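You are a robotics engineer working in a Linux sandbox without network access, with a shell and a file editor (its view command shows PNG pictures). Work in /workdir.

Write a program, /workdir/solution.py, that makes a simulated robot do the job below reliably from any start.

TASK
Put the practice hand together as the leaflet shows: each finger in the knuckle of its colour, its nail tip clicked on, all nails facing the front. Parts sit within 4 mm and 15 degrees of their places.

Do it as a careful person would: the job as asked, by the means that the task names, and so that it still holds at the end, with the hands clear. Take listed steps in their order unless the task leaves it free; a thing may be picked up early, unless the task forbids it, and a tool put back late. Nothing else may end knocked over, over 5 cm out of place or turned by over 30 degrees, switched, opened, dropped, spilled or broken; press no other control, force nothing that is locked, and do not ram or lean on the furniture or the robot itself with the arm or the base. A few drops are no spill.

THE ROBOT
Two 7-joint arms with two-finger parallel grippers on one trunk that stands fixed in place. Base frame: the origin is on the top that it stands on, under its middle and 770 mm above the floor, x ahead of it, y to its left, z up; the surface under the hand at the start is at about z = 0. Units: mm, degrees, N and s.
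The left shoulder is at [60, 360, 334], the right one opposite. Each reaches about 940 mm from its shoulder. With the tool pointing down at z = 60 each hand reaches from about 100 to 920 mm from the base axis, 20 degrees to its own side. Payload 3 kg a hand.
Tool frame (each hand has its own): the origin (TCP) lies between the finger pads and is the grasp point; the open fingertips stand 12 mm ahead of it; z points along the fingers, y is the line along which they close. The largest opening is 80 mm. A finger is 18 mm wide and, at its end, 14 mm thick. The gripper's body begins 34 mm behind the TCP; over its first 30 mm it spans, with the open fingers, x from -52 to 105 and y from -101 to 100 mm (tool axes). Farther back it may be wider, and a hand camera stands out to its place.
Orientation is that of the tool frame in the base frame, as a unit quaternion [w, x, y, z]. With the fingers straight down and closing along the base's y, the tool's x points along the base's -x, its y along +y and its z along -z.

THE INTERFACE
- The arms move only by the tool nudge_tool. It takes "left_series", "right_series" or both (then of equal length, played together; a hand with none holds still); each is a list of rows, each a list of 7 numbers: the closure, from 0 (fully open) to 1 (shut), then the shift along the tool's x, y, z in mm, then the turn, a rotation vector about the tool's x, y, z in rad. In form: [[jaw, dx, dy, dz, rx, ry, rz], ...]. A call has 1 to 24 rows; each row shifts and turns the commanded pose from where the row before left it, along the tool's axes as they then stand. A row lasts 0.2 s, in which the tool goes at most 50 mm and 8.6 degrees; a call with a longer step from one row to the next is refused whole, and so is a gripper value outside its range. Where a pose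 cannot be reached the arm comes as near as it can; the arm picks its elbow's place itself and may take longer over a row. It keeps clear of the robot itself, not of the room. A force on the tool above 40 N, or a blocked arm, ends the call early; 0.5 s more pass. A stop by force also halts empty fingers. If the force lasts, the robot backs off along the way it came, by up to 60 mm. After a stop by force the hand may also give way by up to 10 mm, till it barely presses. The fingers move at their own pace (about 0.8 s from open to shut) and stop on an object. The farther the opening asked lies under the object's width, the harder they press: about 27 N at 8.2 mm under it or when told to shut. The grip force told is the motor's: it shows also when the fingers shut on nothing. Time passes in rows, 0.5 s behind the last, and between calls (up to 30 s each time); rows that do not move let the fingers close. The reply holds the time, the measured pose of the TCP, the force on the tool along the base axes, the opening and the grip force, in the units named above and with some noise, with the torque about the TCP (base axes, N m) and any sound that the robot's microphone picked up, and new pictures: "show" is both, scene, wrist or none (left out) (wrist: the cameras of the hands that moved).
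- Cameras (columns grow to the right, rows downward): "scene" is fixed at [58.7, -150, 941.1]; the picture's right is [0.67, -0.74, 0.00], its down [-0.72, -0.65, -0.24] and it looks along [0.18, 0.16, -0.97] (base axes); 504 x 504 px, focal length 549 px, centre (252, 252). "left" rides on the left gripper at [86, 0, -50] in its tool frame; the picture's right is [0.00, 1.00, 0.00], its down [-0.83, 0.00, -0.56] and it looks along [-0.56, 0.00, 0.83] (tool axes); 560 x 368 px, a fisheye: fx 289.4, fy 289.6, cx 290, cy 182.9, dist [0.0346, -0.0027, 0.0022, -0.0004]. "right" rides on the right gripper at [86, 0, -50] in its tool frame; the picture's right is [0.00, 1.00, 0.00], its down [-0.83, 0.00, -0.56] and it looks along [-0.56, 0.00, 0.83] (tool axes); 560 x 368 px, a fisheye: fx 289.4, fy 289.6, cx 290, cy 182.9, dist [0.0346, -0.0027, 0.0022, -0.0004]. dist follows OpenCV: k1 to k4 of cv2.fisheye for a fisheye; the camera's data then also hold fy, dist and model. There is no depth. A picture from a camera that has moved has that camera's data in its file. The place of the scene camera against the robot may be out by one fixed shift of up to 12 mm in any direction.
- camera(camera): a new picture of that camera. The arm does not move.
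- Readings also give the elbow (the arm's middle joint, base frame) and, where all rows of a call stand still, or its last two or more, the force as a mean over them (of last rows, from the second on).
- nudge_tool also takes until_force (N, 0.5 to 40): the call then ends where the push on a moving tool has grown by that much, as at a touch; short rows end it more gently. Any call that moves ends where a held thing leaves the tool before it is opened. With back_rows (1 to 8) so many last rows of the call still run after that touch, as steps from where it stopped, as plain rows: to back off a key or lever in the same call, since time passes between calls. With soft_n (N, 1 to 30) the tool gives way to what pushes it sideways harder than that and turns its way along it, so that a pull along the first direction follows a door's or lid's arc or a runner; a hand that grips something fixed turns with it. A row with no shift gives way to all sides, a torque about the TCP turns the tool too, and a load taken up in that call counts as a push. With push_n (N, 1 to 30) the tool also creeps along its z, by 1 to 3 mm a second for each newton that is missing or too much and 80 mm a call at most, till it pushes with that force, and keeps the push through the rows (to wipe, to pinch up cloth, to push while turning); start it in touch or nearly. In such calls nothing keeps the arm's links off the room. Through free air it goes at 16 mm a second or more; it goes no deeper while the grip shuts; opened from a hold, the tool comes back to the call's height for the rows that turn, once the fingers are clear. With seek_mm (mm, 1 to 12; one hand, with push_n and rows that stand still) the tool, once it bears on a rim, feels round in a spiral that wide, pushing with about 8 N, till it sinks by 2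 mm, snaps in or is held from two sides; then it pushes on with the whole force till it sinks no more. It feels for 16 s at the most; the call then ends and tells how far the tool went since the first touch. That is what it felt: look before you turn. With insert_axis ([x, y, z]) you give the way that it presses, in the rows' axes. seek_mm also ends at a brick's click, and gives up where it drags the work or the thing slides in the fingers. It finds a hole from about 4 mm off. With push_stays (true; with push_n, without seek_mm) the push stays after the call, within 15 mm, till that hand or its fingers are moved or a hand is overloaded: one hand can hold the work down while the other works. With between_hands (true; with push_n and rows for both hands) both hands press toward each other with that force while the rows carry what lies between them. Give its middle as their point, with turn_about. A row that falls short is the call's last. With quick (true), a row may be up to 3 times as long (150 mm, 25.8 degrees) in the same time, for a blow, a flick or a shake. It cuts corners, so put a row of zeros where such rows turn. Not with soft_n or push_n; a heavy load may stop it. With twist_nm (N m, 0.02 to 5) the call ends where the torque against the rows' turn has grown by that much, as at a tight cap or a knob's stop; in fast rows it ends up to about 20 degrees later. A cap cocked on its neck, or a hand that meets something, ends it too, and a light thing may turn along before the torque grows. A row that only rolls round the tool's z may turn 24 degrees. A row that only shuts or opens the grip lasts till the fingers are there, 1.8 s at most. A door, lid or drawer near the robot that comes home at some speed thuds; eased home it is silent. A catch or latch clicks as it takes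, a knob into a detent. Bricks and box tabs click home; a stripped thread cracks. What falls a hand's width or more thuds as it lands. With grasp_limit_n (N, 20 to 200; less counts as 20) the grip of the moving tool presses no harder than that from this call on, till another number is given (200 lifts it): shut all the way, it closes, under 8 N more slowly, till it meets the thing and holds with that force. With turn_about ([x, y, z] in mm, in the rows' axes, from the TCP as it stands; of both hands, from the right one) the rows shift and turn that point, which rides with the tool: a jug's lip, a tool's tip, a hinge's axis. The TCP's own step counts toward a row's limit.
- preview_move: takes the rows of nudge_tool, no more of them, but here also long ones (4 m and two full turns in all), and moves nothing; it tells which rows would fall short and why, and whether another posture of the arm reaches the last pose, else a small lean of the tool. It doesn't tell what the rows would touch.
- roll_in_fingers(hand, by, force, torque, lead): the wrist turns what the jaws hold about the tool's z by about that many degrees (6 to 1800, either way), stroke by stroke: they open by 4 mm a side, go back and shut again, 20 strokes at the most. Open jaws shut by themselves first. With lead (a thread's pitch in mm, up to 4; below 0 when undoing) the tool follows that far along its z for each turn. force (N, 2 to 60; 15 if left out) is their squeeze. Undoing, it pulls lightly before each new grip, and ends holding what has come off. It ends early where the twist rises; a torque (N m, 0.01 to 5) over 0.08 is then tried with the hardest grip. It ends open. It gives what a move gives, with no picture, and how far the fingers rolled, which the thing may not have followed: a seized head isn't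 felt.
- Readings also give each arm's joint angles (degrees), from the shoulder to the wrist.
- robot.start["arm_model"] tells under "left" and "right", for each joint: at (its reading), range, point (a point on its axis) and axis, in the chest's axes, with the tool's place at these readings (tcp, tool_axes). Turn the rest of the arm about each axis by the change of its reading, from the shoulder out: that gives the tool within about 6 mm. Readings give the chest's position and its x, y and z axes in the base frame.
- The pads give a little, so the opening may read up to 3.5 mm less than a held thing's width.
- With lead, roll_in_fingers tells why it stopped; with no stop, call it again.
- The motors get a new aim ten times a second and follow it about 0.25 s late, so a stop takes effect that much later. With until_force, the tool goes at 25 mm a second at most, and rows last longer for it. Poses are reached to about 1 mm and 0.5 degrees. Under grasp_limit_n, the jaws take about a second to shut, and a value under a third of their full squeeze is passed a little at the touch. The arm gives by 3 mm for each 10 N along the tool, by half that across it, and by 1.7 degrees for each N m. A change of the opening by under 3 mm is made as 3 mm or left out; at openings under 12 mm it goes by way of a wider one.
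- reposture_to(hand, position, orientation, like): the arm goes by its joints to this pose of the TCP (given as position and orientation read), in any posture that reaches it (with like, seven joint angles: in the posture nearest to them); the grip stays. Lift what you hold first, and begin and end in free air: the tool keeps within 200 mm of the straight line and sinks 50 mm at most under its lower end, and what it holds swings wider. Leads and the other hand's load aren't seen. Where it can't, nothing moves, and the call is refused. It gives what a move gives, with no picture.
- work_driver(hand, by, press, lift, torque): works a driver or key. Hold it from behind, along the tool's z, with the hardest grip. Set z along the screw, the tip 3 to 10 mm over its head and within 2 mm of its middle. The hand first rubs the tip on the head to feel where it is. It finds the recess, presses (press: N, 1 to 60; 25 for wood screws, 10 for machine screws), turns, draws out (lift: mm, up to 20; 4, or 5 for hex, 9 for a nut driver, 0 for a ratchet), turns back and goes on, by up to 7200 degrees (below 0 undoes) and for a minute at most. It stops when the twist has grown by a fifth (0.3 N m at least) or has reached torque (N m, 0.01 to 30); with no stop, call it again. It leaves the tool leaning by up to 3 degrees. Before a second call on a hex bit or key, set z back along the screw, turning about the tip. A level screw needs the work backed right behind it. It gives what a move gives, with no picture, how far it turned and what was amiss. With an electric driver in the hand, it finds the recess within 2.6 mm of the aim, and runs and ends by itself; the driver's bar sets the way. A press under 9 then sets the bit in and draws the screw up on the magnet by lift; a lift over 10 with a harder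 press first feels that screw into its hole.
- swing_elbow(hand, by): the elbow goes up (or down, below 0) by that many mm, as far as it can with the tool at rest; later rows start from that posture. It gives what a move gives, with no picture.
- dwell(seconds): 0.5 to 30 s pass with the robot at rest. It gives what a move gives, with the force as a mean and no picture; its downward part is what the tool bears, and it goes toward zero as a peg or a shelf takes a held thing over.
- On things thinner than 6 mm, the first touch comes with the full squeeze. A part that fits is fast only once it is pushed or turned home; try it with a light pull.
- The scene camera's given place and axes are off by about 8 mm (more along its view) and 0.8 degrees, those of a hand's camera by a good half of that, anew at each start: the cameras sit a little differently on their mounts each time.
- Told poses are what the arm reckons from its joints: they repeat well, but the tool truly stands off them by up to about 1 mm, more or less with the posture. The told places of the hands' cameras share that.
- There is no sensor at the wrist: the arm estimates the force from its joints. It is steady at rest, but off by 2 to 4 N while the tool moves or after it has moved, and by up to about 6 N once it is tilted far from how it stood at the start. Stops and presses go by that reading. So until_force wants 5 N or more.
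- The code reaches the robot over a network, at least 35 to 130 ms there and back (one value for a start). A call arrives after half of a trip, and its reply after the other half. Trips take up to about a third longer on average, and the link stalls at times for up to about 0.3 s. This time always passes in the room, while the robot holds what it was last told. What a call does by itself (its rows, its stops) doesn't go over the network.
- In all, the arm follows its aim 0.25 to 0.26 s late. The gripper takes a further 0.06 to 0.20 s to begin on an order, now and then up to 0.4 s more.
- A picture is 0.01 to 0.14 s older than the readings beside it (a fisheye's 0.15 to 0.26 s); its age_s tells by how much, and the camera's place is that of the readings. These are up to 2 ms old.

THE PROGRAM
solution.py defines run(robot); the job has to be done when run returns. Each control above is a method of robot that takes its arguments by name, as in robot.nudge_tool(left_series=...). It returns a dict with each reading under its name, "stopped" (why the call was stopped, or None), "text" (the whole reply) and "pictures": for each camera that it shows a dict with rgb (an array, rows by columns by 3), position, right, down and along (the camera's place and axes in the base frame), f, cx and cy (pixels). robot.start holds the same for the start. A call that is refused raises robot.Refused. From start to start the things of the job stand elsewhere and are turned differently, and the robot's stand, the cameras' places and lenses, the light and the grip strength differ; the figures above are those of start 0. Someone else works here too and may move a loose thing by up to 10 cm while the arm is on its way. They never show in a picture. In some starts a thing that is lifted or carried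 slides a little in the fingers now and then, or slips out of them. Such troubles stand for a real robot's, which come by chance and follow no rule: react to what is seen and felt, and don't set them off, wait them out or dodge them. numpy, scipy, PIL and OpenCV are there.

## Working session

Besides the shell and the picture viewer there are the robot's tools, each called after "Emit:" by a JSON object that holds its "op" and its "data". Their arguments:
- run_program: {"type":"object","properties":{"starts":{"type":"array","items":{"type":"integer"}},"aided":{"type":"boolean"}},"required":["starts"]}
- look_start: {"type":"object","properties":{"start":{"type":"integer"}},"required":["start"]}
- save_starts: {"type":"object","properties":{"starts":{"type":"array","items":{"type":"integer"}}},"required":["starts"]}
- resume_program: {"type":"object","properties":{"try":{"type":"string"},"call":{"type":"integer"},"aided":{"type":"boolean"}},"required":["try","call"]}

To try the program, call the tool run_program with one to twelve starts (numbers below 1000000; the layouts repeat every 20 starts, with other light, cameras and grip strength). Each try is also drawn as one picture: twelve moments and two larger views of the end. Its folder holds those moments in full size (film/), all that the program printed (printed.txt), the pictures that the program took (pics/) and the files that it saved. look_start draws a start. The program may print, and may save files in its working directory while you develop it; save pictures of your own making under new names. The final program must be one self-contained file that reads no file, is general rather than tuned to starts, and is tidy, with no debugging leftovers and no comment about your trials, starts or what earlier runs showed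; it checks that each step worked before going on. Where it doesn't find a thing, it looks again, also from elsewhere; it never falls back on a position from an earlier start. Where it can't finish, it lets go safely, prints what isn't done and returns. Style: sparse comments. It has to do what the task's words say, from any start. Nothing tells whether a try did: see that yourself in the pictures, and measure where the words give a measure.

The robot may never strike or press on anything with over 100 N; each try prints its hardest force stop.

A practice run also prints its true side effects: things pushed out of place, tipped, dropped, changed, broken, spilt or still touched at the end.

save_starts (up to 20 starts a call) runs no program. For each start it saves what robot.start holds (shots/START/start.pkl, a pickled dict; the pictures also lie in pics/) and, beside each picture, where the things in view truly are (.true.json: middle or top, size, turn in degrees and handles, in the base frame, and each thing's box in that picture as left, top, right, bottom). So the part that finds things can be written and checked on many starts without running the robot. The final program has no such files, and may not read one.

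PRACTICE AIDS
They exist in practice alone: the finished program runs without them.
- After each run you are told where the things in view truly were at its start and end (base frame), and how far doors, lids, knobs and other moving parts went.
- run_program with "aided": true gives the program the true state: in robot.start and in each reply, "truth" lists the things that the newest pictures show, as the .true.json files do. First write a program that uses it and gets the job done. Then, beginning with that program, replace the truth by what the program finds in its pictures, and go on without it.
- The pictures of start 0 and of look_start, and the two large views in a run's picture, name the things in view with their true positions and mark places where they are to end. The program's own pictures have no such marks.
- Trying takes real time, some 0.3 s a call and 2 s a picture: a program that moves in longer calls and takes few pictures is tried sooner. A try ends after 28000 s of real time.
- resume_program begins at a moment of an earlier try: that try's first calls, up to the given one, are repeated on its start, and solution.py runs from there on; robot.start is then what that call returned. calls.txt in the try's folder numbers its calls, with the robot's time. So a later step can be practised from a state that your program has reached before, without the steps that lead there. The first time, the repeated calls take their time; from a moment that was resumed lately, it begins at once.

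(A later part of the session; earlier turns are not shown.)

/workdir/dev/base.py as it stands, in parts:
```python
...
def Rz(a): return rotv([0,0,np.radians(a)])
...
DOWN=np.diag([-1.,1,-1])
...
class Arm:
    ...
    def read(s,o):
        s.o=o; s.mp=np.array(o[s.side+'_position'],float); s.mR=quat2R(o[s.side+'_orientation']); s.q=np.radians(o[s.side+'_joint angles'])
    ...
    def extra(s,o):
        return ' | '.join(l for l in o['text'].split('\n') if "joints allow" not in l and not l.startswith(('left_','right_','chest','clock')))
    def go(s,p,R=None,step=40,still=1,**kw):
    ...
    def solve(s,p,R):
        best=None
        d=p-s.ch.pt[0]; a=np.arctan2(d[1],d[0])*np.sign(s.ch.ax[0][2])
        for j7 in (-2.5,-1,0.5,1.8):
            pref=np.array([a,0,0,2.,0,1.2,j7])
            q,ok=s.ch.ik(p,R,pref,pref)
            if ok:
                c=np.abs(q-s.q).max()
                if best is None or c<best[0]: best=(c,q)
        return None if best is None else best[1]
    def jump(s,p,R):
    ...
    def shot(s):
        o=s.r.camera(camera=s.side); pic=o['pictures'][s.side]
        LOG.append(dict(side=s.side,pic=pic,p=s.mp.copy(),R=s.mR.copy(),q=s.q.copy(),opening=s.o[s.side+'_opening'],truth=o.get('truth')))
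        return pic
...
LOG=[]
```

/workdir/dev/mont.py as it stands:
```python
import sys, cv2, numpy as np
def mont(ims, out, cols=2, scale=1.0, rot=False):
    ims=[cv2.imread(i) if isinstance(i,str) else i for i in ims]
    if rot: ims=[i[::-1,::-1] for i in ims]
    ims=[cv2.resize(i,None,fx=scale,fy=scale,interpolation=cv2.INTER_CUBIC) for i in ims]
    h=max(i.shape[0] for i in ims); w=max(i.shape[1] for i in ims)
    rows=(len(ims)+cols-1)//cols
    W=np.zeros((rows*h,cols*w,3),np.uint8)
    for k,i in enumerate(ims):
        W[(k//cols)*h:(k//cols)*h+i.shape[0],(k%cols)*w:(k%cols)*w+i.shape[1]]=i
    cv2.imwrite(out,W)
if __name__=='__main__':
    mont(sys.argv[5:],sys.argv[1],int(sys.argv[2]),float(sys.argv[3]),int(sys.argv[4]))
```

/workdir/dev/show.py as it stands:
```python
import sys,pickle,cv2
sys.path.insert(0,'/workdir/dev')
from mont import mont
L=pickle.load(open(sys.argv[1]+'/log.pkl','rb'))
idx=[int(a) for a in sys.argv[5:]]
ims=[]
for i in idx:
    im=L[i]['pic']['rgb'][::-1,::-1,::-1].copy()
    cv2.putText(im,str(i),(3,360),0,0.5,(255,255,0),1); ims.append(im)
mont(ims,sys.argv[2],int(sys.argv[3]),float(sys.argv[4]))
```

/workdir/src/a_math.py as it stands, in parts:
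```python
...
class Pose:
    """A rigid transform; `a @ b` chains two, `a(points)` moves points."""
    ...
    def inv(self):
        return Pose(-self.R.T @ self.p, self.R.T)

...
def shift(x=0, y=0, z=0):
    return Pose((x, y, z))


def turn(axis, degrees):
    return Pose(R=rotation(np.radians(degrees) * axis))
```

```bash
cd /workdir; cat > dev/e5.py <<'EOF'
def grip(A,w,**kw):
    A.jaw=float(np.clip(1-w/80,0,1))
    o=A.r.nudge_tool(**{A.side+'_series':[[A.jaw,0,0,0,0,0,0]]*3},**kw); A.read(o)
    print('grip',w,o[A.side+'_opening'],o[A.side+'_finger_force'],o[A.side+'_force'],A.extra(o))
def goto(A,P,**kw):
    return A.go(P.p,P.R,**kw)
def seek(A,S,G,mm,n,tag,rows=3):
    t=A.o['clock']
    o=A.r.nudge_tool(**{A.side+'_series':[[A.jaw,0,0,0,0,0,0]]*rows},push_n=n,seek_mm=mm); A.read(o)
    m=S.inv@Pose(A.mp,A.mR)@G.inv
    print('TEST',tag,round(o['clock']-t,1),m.p.round(1),np.degrees(m.rotvec).round(1),o[A.side+'_force'],o[A.side+'_opening'],A.extra(o))
    A.p=A.mp.copy(); A.R=A.mR.copy(); return m
def run(robot):
    L=Arm(robot,'left'); R=Arm(robot,'right')
    L.go(L.p+[0,0,120]); R.go(R.p+[0,0,100])
    L.jump([300,520,520],Rz(30)@DOWN)
    F=shift(284.2,259.6,20)@turn(Z,-95); G=shift(z=55)@turn(Z,180-11.25)@turn(Y,180)
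    g=F@G
    R.jump(g.p+[0,0,250],g.R); grip(R,32)
    goto(R,g@shift(z=-30)); goto(R,g,step=15); R.shot(); grip(R,0); R.shot()
    goto(R,g@shift(z=-30),step=10); goto(R,g@shift(z=-180)); R.shot()
    S=shift(256,20.3,0)@turn(Z,-91.3)@shift(-11,0,131)
    goto(R,S@shift(z=60)@G); R.shot()
    for dx,dy,da in ((-1,0,0),(.5,1.5,0),(2.5,-1.5,0),(.7,0,6),(.7,0,-6),(-1,1,3)):
        O=S@shift(dx,dy)@turn(Z,da)
        goto(R,O@shift(z=17)@G)
        m=seek(R,S,G,3,10,(dx,dy,da)); R.shot()
        if dx==-1 and dy==1: break
        goto(R,Pose(R.mp,R.mR)@shift(z=m.p[2]-19),step=8); R.shot()
    o=R.r.nudge_tool(right_series=[[R.jaw,0,0,0,0,0,0]]*10,push_n=28); R.read(o); print('TEST push',o['right_force'],o['right_position'],R.extra(o)); R.p=R.mp.copy(); R.R=R.mR.copy()
    R.go(R.p+[0,0,4]); R.go(R.p+[0,0,-4])
    grip(R,32); R.shot(); goto(R,S@shift(z=40)@G); R.shot()
    R.go(R.p+[50,0,120])
    R.jump([300,-520,520],Rz(-30)@DOWN)
    F=shift(318.5,-200.4,12.5)@turn(Z,-111); G=shift(z=22)@turn(Z,180-11.25)@turn(Y,180)
    g=F@G
    L.jump([380,0,400],g.R); L.jump(g.p+[0,0,250],g.R); grip(L,30)
    goto(L,g@shift(z=-40)); goto(L,g,step=15); L.shot(); grip(L,0); L.shot()
    goto(L,g@shift(z=-30),step=10); goto(L,g@shift(z=-280)); L.shot()
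    S=S@shift(z=57)
    goto(L,S@shift(z=60)@G); L.shot()
    goto(L,S@shift(z=11)@G); L.shot()
    m=seek(L,S,G,3,8,'tip'); L.shot()
    goto(L,Pose(L.mp,L.mR)@shift(z=m.p[2]-12),step=8); L.shot()
    goto(L,S@shift(1.5,0,11)@G); L.shot()
    m=seek(L,S,G,3,8,'tip'); L.shot()
    for k in range(12):
        o=goto(L,Pose(L.p,L.R)@shift(z=1),still=2)
        print('PUSH',k,(S.inv@Pose(L.mp,L.mR)@G.inv).p.round(1),o['left_force'],L.extra(o))
    L.shot(); L.p=L.mp.copy()
    goto(L,Pose(L.p,L.R)@shift(z=-12))
    grip(L,30); L.shot(); goto(L,S@shift(z=40)@G); L.shot()
    pickle.dump(LOG,open('log.pkl','wb'))
EOF
cat dev/base.py src/a_math.py dev/e5.py > solution.py
```

```text
(no output)
```

Emit:
{"op": "run_program", "data": {"starts": [0], "aided": true}}

```text
start 0: the program ran to its end; ended at 132 s after 92 calls; force stops 0; side effects: none; picture: runs/007_start0/film.png
truly, at the start (base frame, mm): practice hand middle [256.0, 20.0, 66.0], turned -91.0 degrees; practice thumb middle [354.0, 272.0, 29.0], turned -91.0 degrees; practice index finger middle [329.0, 164.0, 40.0], turned -123.0 degrees; practice middle finger middle [284.0, 260.0, 45.0], turned -95.0 degrees; practice ring finger middle [341.0, 218.0, 42.0], turned -78.0 degrees; practice little finger middle [272.0, 205.0, 34.0], turned -113.0 degrees; red nail tip middle [249.0, -212.0, 31.0], turned -118.0 degrees; yellow nail tip middle [287.0, -240.0, 20.0], turned 167.0 degrees; green nail tip middle [245.0, -278.0, 21.0], turned -127.0 degrees; blue nail tip middle [318.0, -201.0, 31.0], turned -111.0 degrees; purple nail tip middle [293.0, -308.0, 31.0], turned -89.0 degrees; practice hand leaflet middle [597.0, -126.0, 133.0], turned -103.0 degrees; nail tip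 board middle [277.0, -248.0, 9.0], turned -103.0 degrees; finger block middle [312.0, 225.0, 10.0], turned -103.0 degrees
truly, at the end (base frame, mm): practice hand middle [255.0, 22.0, 66.0], turned -91.0 degrees; practice thumb middle [354.0, 271.0, 29.0], turned -91.0 degrees; practice index finger middle [329.0, 164.0, 40.0], turned -123.0 degrees; practice middle finger middle [255.0, 32.0, 156.0], turned -88.0 degrees; practice ring finger middle [341.0, 218.0, 42.0], turned -78.0 degrees; practice little finger middle [272.0, 205.0, 34.0], turned -113.0 degrees; red nail tip middle [249.0, -212.0, 31.0], turned -118.0 degrees; yellow nail tip middle [287.0, -240.0, 20.0], turned 167.0 degrees; green nail tip middle [245.0, -278.0, 21.0], turned -127.0 degrees; blue nail tip middle [254.0, 33.0, 206.0], turned -89.0 degrees; purple nail tip middle [293.0, -308.0, 31.0], turned -89.0 degrees; finger block middle [312.0, 225.0, 10.0], turned -103.0 degrees; nail tip board middle [277.0, -248.0, 9.0], turned -103.0 degrees; practice hand leaflet middle [597.0, -126.0, 133.0], turned -103.0 degrees
the measured one
115.7 left go [256.3  29.9 209.9] err [ 0.1 -0.1  1. ] [ 0.16 -0.02  0.  ] [161.8, 71.8, -103.7, 150.8, 69.4, 80.3, 87.8] [0.9, -0.5, 4.6] 
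PUSH 0 [1.6 0.3 0.9] [0.9, -0.5, 4.6] 
116.9 left go [256.3  29.9 208.9] err [ 0.2 -0.2  1.9] [ 0.16 -0.02  0.  ] [161.7, 71.8, -103.7, 150.8, 69.4, 80.3, 87.8] [0.6, -0.1, 7.3] 
PUSH 1 [1.7 0.4 0.8] [0.6, -0.1, 7.3] 
118.0 left go [256.3  29.9 207.9] err [ 0.4 -0.3  2.9] [-0.02 -0.16  0.  ] [161.7, 71.7, -103.6, 150.7, 69.4, 80.3, 87.8] [0.0, 0.2, 10.1] 
PUSH 2 [1.7 0.6 0.8] [0.0, 0.2, 10.1] 
119.2 left go [256.3  29.9 206.9] err [ 0.5 -0.6  3.9] [-0.02 -0.16  0.  ] [161.6, 71.7, -103.6, 150.7, 69.3, 80.3, 87.8] [-0.3, 0.5, 12.9] 
PUSH 3 [2.  0.7 0.8] [-0.3, 0.5, 12.9] 
120.3 left go [256.3  29.9 205.9] err [ 0.2 -0.3  4.8] [ 0.16 -0.02  0.09] [161.8, 71.8, -103.6, 150.8, 69.5, 80.2, 87.7] [0.4, 0.0, 15.2] 
PUSH 4 [1.8 0.4 0.7] [0.4, 0.0, 15.2] 
121.4 left go [256.3  29.9 204.9] err [ 0.7 -0.7  5.7] [ 0.16 -0.02  0.09] [161.6, 71.7, -103.6, 150.7, 69.4, 80.2, 87.8] [-0.3, 0.3, 17.5] 
PUSH 5 [2.2 0.9 0.6] [-0.3, 0.3, 17.5] 
122.6 left go [256.3  29.9 203.9] err [ 0.7 -0.7  6.7] [ 0.32 -0.04  0.09] [161.7, 71.8, -103.6, 150.8, 69.5, 80.1, 87.7] [0.0, 0.2, 20.1] 
PUSH 6 [2.2 1.  0.6] [0.0, 0.2, 20.1] 
123.7 left go [256.3  29.9 202.9] err [ 1.1 -0.5  6.9] [ 0.32 -0.04  0.09] [161.7, 71.8, -103.5, 150.8, 69.6, 80.0, 87.7] [-0.7, 0.1, 21.0] 
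PUSH 7 [ 1.9  1.4 -0.2] [-0.7, 0.1, 21.0] 
124.9 left go [256.3  29.9 201.9] err [ 1.1 -0.5  7.4] [ 0.32 -0.04  0.09] [161.7, 71.8, -103.4, 150.9, 69.7, 79.9, 87.7] [-0.6, -0.2, 21.5] 
PUSH 8 [ 1.9  1.4 -0.7] [-0.6, -0.2, 21.5] 
126.0 left go [256.3  29.9 200.9] err [ 1.  -0.5  8.3] [ 0.32 -0.04  0.09] [161.7, 71.8, -103.4, 150.8, 69.7, 79.9, 87.7] [-0.6, -0.2, 22.7] 
PUSH 9 [ 2.   1.3 -0.8] [-0.6, -0.2, 22.7] 
127.1 left go [257.3  29.4 208.2] err [ 0.1 -0.1 -1.2] [0. 0. 0.] [161.6, 71.7, -103.0, 150.9, 70.0, 79.7, 87.6] [0.1, -0.2, 19.8] 
PUSH 10 [ 2.   1.4 -3. ] [0.1, -0.2, 19.8] 
128.3 left go [257.3  29.4 207.2] err [ 0.2  0.  -0.7] [0. 0. 0.] [161.6, 71.7, -102.9, 150.9, 70.1, 79.6, 87.6] [-0.3, -0.1, 21.4] 
PUSH 11 [ 1.9  1.5 -3.5] [-0.3, -0.1, 21.4] 
129.3 left go [257.4  29.4 218.5] err [-1.1  0.5 -7.4] [-0.32  0.04 -0.09] [161.8, 71.6, -103.7, 150.8, 69.3, 80.3, 87.8] [0.4, -0.7, 0.2] 
grip 30 30.2 0.1 [0.5, -0.6, 0.3] 
131.8 left go [256.2  31.3 250. ] err [-0.9  0.3 -7.7] [-0.27 -0.22 -0.37] [162.3, 71.7, -108.8, 149.4, 64.5, 83.6, 89.2] [1.9, -0.9, -0.4]
```

```bash
cd /workdir; grep "TEST\|PUSH\|grip" $(ls -d runs/* | tail -1)/printed.txt | cut -c1-420
```

```text
grip 32 31.7 0.0 [2.0, -0.3, -0.4] 
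grip 0 16.9 26.5 [1.4, 0.9, 0.3] 
TEST (-1, 0, 0) 3.1 [-0.2  0.6 -0.1] [-0.3  0.4 -0.2] [0.5, -1.1, 1.0] 16.9 the right tool went since the first touch: [0.2, -1.2, -12.4] | stopped in row 3 (right hand): it sank and bears again, or is held from two sides; the commanded pose is now the measured one
TEST (0.5, 1.5, 0) 3.5 [-0.4  0.4 -0.3] [-0.6  0.7 -0.4] [0.5, -0.3, 1.6] 16.9 the right tool went since the first touch: [-0.2, -0.5, -12.4] | stopped in row 3 (right hand): it sank and bears again, or is held from two sides; the commanded pose is now the measured one
TEST (2.5, -1.5, 0) 5.6 [ 0.4 -0.  -0.4] [0.1 0.4 0.2] [0.8, -0.6, 0.2] 16.9 the right tool went since the first touch: [1.4, 1.0, -14.5] | stopped in row 3 (right hand): it sank and bears again, or is held from two sides; the commanded pose is now the measured one
TEST (0.7, 0, 6) 3.9 [ 0.1  0.1 -0.6] [0.  0.3 5. ] [2.0, 0.5, 0.7] 16.9 the right tool went since the first touch: [-0.4, -0.2, -12.3] | stopped in row 3 (right hand): it sank and bears again, or is held from two sides; the commanded pose is now the measured one
TEST (0.7, 0, -6) 18.1 [-0.3 -1.6 -2.1] [ 0.4 -0.1 -7.4] [6.2, -4.5, 6.2] 17.1 the right tool went since the first touch: [-2.2, 0.6, -1.6]
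TEST (-1, 1, 3) 7.1 [ 0.4 -1.9 -2.3] [-0.2  0.   3.2] [1.3, -0.5, 0.4] 17.1 the right tool went since the first touch: [-0.5, -2.7, -13.6] | stopped in row 3 (right hand): it sank and bears again, or is held from two sides; the commanded pose is now the measured one
TEST push [-2.0, -3.0, 24.9] [255.0, 33.1, 179.9] 
grip 32 32.3 0.1 [-0.1, 0.6, -0.5] 
grip 30 29.8 0.0 [-0.9, -0.7, 0.3] 
grip 0 16.5 26.8 [0.6, -0.5, 1.3] 
TEST tip 4.4 [0.2 0.7 1. ] [-0.1  0.1  0.2] [0.5, -1.2, 2.3] 16.5 the left tool went since the first touch: [0.1, -0.4, -7.5] | stopped in row 3 (left hand): it sank and bears again, or is held from two sides; the commanded pose is now the measured one
TEST tip 3.7 [1.5 0.1 0.9] [ 0.1 -0.2 -0.1] [0.8, -0.7, 2.8] 16.5 the left tool went since the first touch: [0.2, 0.0, -7.6] | stopped in row 3 (left hand): it sank and bears again, or is held from two sides; the commanded pose is now the measured one
PUSH 0 [1.6 0.3 0.9] [0.9, -0.5, 4.6] 
PUSH 1 [1.7 0.4 0.8] [0.6, -0.1, 7.3] 
PUSH 2 [1.7 0.6 0.8] [0.0, 0.2, 10.1] 
PUSH 3 [2.  0.7 0.8] [-0.3, 0.5, 12.9] 
PUSH 4 [1.8 0.4 0.7] [0.4, 0.0, 15.2] 
PUSH 5 [2.2 0.9 0.6] [-0.3, 0.3, 17.5] 
PUSH 6 [2.2 1.  0.6] [0.0, 0.2, 20.1] 
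PUSH 7 [ 1.9  1.4 -0.2] [-0.7, 0.1, 21.0] 
PUSH 8 [ 1.9  1.4 -0.7] [-0.6, -0.2, 21.5] 
PUSH 9 [ 2.   1.3 -0.8] [-0.6, -0.2, 22.7] 
PUSH 10 [ 2.   1.4 -3. ] [0.1, -0.2, 19.8] 
PUSH 11 [ 1.9  1.5 -3.5] [-0.3, -0.1, 21.4] 
grip 30 30.2 0.1 [0.5, -0.6, 0.3] 
```

```bash
cd /workdir; python3 - <<'EOF'
s=open('dev/base.py').read()
s=s.replace("c=np.abs(q-s.q).max()","c=.1*np.abs(q-s.q).max()+abs(q[2])")
open('dev/base.py','w').write(s)
s=open('dev/e5.py').read()
s=s[:s.index('def run(')]+'''
def touch(A,S,G,z,tag):
    o=goto(A,S@shift(z=z)@G,step=1.5,still=0,until_force=6); A.p=A.mp.copy()
    m=S.inv@Pose(A.mp,A.mR)@G.inv
    print('TEST touch',tag,m.p.round(1),o[A.side+'_force'],A.extra(o)); return m
def run(robot):
    L=Arm(robot,'left'); R=Arm(robot,'right')
    L.go(L.p+[0,0,120]); R.go(R.p+[0,0,100])
    L.jump([300,520,520],Rz(30)@DOWN)
    F=shift(341.2,217.8,20)@turn(Z,-78); G=shift(z=49)@turn(Z,180-11.25)@turn(Y,180)
    g=F@G
    R.jump(g.p+[0,0,250],g.R); grip(R,32)
    goto(R,g@shift(z=-30)); goto(R,g,step=15); R.shot(); grip(R,0); R.shot()
    goto(R,g@shift(z=-30),step=10); goto(R,g@shift(z=-180)); R.shot()
    S=shift(256,20.3,0)@turn(Z,-91.3)@shift(14,0,128)@turn(Y,6)
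    goto(R,S@shift(z=60)@G); R.shot()
    goto(R,S@shift(z=17)@G); R.shot()
    m=touch(R,S,G,-4,'finger')
    if m.p[2]>5: m=seek(R,S,G,3,10,'finger')
    R.shot()
    for k in range(9):
        o=goto(R,Pose(R.p,R.R)@shift(z=1),still=2)
        print('PUSH',k,(S.inv@Pose(R.mp,R.mR)@G.inv).p.round(1),o['right_force'],R.extra(o))
    goto(R,Pose(R.p,R.R)@shift(z=-9))
    grip(R,32); R.shot(); goto(R,S@shift(z=40)@G); R.shot()
    R.go(R.p+[50,0,120])
    R.jump([300,-520,520],Rz(-30)@DOWN)
    F=shift(318.5,-200.4,12.5)@turn(Z,-111); G=shift(z=22)@turn(Z,180-11.25)@turn(Y,180)
    g=F@G
    L.jump([380,0,400],g.R); L.jump(g.p+[0,0,250],g.R); grip(L,30)
    goto(L,g@shift(z=-40)); goto(L,g,step=15); L.shot(); grip(L,0); L.shot()
    goto(L,g@shift(z=-30),step=10); goto(L,g@shift(z=-280)); L.shot()
    S=S@shift(z=51)
    goto(L,S@shift(z=60)@G); L.shot()
    goto(L,S@shift(z=11)@G); L.shot()
    m=touch(L,S,G,-4,'tip')
    if m.p[2]>5: m=seek(L,S,G,3,8,'tip')
    L.shot()
    for k in range(10):
        o=goto(L,Pose(L.p,L.R)@shift(z=1),still=2)
        print('PUSH',k,(S.inv@Pose(L.mp,L.mR)@G.inv).p.round(1),o['left_force'],L.extra(o))
    L.shot()
    goto(L,Pose(L.p,L.R)@shift(z=-10)); L.shot()
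    o=goto(L,Pose(L.p,L.R)@shift(z=-6),step=2); L.shot(); print('TEST pull',o['left_force'],L.extra(o))
    goto(L,Pose(L.p,L.R)@shift(z=6),step=2)
    grip(L,30); L.shot(); goto(L,S@shift(z=40)@G); L.shot()
    pickle.dump(LOG,open('log.pkl','wb'))
'''
open('dev/e6.py','w').write(s)
EOF
cat dev/base.py src/a_math.py dev/e6.py > solution.py
```

```text
(no output)
```

Emit:
{"op": "run_program", "data": {"starts": [0], "aided": true}}

```text
start 0: the program ran to its end; ended at 91 s after 72 calls; force stops 0; side effects: none; picture: runs/008_start0/film.png
truly, at the start (base frame, mm): practice hand middle [256.0, 20.0, 66.0], turned -91.0 degrees; practice thumb middle [354.0, 272.0, 29.0], turned -91.0 degrees; practice index finger middle [329.0, 164.0, 40.0], turned -123.0 degrees; practice middle finger middle [284.0, 260.0, 45.0], turned -95.0 degrees; practice ring finger middle [341.0, 218.0, 42.0], turned -78.0 degrees; practice little finger middle [272.0, 205.0, 34.0], turned -113.0 degrees; red nail tip middle [249.0, -212.0, 31.0], turned -118.0 degrees; yellow nail tip middle [287.0, -240.0, 20.0], turned 167.0 degrees; green nail tip middle [245.0, -278.0, 21.0], turned -127.0 degrees; blue nail tip middle [318.0, -201.0, 31.0], turned -111.0 degrees; purple nail tip middle [293.0, -308.0, 31.0], turned -89.0 degrees; practice hand leaflet middle [597.0, -126.0, 133.0], turned -103.0 degrees; nail tip board middle [277.0, -248.0, 9.0], turned -103.0 degrees; finger block middle [312.0, 225.0, 10.0], turned -103.0 degrees
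truly, at the end (base frame, mm): practice hand middle [256.0, 20.0, 66.0], turned -91.0 degrees; practice thumb middle [354.0, 272.0, 29.0], turned -91.0 degrees; practice index finger middle [329.0, 164.0, 40.0], turned -123.0 degrees; practice middle finger middle [284.0, 260.0, 45.0], turned -95.0 degrees; practice ring finger middle [256.0, 4.0, 150.0], turned -89.0 degrees; practice little finger middle [272.0, 205.0, 34.0], turned -113.0 degrees; red nail tip middle [249.0, -212.0, 31.0], turned -118.0 degrees; yellow nail tip middle [287.0, -240.0, 20.0], turned 167.0 degrees; green nail tip middle [245.0, -278.0, 21.0], turned -127.0 degrees; blue nail tip middle [256.0, 0.0, 197.0], turned -92.0 degrees; purple nail tip middle [293.0, -308.0, 31.0], turned -89.0 degrees; finger block middle [312.0, 225.0, 10.0], turned -103.0 degrees; nail tip board middle [277.0, -248.0, 9.0], turned -103.0 degrees; practice hand leaflet middle [597.0, -126.0, 133.0], turned -103.0 degrees
d bears again, or is held from two sides; the commanded pose is now the measured one
74.5 left go [257.    2.2 201.1] err [ 0.2 -0.1  0.6] [-0.07  0.09  0.  ] [159.6, 61.0, -99.0, 144.4, 59.6, 73.1, 96.0] [0.1, -0.6, 0.6] 
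PUSH 0 [-3.5  1.7  0.7] [0.1, -0.6, 0.6] 
75.7 left go [257.    2.3 200.1] err [ 0.7 -0.   1.6] [-0.07  0.09  0.  ] [159.5, 60.9, -99.0, 144.5, 59.6, 73.1, 95.8] [-0.2, -1.2, 3.0] 
PUSH 1 [-3.7  2.1  0.7] [-0.2, -1.2, 3.0] 
76.8 left go [257.    2.4 199.1] err [ 0.2 -0.2  2.4] [ 0.09  0.07 -0.  ] [159.6, 61.0, -99.0, 144.5, 59.7, 73.0, 95.9] [0.6, -1.4, 5.3] 
PUSH 2 [-3.5  1.7  0.5] [0.6, -1.4, 5.3] 
78.0 left go [257.    2.5 198.1] err [ 0.3 -0.8  3.2] [ 0.11  0.23 -0.  ] [159.5, 61.0, -98.9, 144.5, 59.8, 73.0, 95.9] [0.7, -1.4, 7.9] 
PUSH 3 [-3.   1.8  0.4] [0.7, -1.4, 7.9] 
79.1 left go [257.    2.6 197.1] err [ 0.5 -0.9  4. ] [ 0.11  0.23 -0.  ] [159.5, 60.9, -98.9, 144.5, 59.8, 72.9, 95.8] [0.5, -1.8, 10.1] 
PUSH 4 [-2.9  2.   0.2] [0.5, -1.8, 10.1] 
80.2 left go [257.    2.7 196.1] err [ 0.7 -1.2  4.7] [ 0.11  0.23 -0.  ] [159.5, 60.9, -98.8, 144.5, 59.9, 72.8, 95.8] [0.2, -1.9, 11.9] 
PUSH 5 [-2.7  2.2 -0.1] [0.2, -1.9, 11.9] 
81.4 left go [257.    2.8 195.1] err [ 0.8 -1.2  5.7] [ 0.11  0.23 -0.  ] [159.5, 60.9, -98.8, 144.5, 59.9, 72.8, 95.8] [0.3, -2.0, 11.8] 
PUSH 6 [-2.8  2.3 -0.1] [0.3, -2.0, 11.8] 
82.5 left go [257.    2.9 194.1] err [ 0.6 -1.   6.6] [ 0.2   0.3  -0.01] [159.5, 60.9, -98.8, 144.6, 60.0, 72.8, 95.8] [0.4, -2.0, 15.1] 
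PUSH 7 [-3.1  2.1 -0.2] [0.4, -2.0, 15.1] 
83.7 left go [257.1   3.  193.1] err [ 1.1 -1.6  7.4] [ 0.18  0.14 -0.01] [159.4, 60.9, -98.7, 144.4, 59.9, 72.7, 95.8] [0.2, -1.3, 17.8] 
PUSH 8 [-2.6  2.8 -0.4] [0.2, -1.3, 17.8] 
84.8 left go [257.1   3.1 192.2] err [ 1.5 -1.7  7.8] [ 0.18  0.14 -0.01] [159.4, 60.9, -98.7, 144.5, 60.0, 72.6, 95.8] [0.4, -1.9, 19.8] 
PUSH 9 [-2.6  3.2 -0.9] [0.4, -1.9, 19.8] 
85.8 left go [258.5   0.4 210. ] err [-1.3  2.1 -8. ] [-0.18 -0.14  0.01] [159.6, 61.0, -99.1, 144.5, 59.5, 73.1, 96.0] [1.6, -0.2, -0.8] 
87.4 left go [257.2   1.9 208. ] err [ 0.1 -0.2  0.7] [-0.07  0.09  0.  ] [159.9, 61.0, -100.1, 144.2, 58.8, 73.8, 96.2] [1.1, 0.1, -0.5] 
TEST pull [1.1, 0.1, -0.5] 
89.0 left go [257.2   2.5 202. ] err [ 0.1 -0.7  0.8] [0. 0. 0.] [159.6, 60.9, -99.1, 144.3, 59.4, 73.2, 96.1] [0.7, 0.4, 0.9] 
grip 30 30.4 0.1 [0.6, 0.5, 1.1] 
91.3 left go [255.4  -5.5 240.4] err [0.5 0.  0.2] [0.22 0.12 0.12] [160.1, 63.0, -104.2, 141.5, 56.5, 79.0, 96.8] [0.2, 0.6, -0.3]
```

```bash
cd /workdir; grep "TEST\|PUSH\|grip" $(ls -d runs/* | tail -1)/printed.txt | cut -c1-320; python3 dev/show.py $(ls -d runs/* | tail -1) v/a.png 3 1.15 1 4 6 9 12 13 15 16 18
```

```text
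grip 32 31.7 0.1 [1.5, -0.4, 0.9] 
grip 0 16.3 26.9 [1.5, -0.6, 0.3] 
TEST touch finger [0.2 0.1 0.2] [0.5, -0.5, 0.0] stopped in row 13 (right hand): the force on the tool changed by as much as was asked; the commanded pose now lies on the row's line, as far along as the tool got
PUSH 0 [0.1 0.2 0.2] [0.2, -1.0, 2.3] 
PUSH 1 [0.1 0.3 0.1] [-0.3, -1.7, 4.9] 
PUSH 2 [-0.2  0.3  0.1] [-0.6, -2.0, 7.1] 
PUSH 3 [-0.5  0.3 -0.1] [-0.7, -2.4, 8.9] 
PUSH 4 [-0.6  0.4 -0.1] [-1.4, -4.0, 11.7] 
PUSH 5 [-0.9  0.6 -0.1] [-1.9, -4.8, 14.1] 
PUSH 6 [-0.9  0.5 -0.2] [-0.5, -3.9, 16.0] 
PUSH 7 [-1.4  0.6 -0.2] [-0.9, -4.5, 18.4] 
PUSH 8 [-1.5  0.6 -0.2] [-1.2, -5.1, 20.8] 
grip 32 32.1 0.2 [0.9, 0.2, -2.2] 
grip 30 29.8 0.1 [1.8, 1.4, 0.4] 
grip 0 16.5 27.1 [0.2, 1.4, 1.2] 
TEST touch tip [-0.3  0.7  6.7] [-0.1, -1.9, 2.9] stopped in row 7 (left hand): the force on the tool changed by as much as was asked; the commanded pose now lies on the row's line, as far along as the tool got
TEST tip 12.2 [-3.5  1.5  1.1] [ 0.2 -0.2 -0.1] [-0.4, -0.6, -0.4] 16.5 the left tool went since the first touch: [0.9, 3.9, -4.8] | heard: snap | stopped in row 3 (left hand): it sank and bears again, or is held from two sides; the commanded pose is now the measured one
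PUSH 0 [-3.5  1.7  0.7] [0.1, -0.6, 0.6] 
PUSH 1 [-3.7  2.1  0.7] [-0.2, -1.2, 3.0] 
PUSH 2 [-3.5  1.7  0.5] [0.6, -1.4, 5.3] 
PUSH 3 [-3.   1.8  0.4] [0.7, -1.4, 7.9] 
PUSH 4 [-2.9  2.   0.2] [0.5, -1.8, 10.1] 
PUSH 5 [-2.7  2.2 -0.1] [0.2, -1.9, 11.9] 
PUSH 6 [-2.8  2.3 -0.1] [0.3, -2.0, 11.8] 
PUSH 7 [-3.1  2.1 -0.2] [0.4, -2.0, 15.1] 
PUSH 8 [-2.6  2.8 -0.4] [0.2, -1.3, 17.8] 
PUSH 9 [-2.6  3.2 -0.9] [0.4, -1.9, 19.8] 
TEST pull [1.1, 0.1, -0.5] 
grip 30 30.4 0.1 [0.6, 0.5, 1.1] 
```

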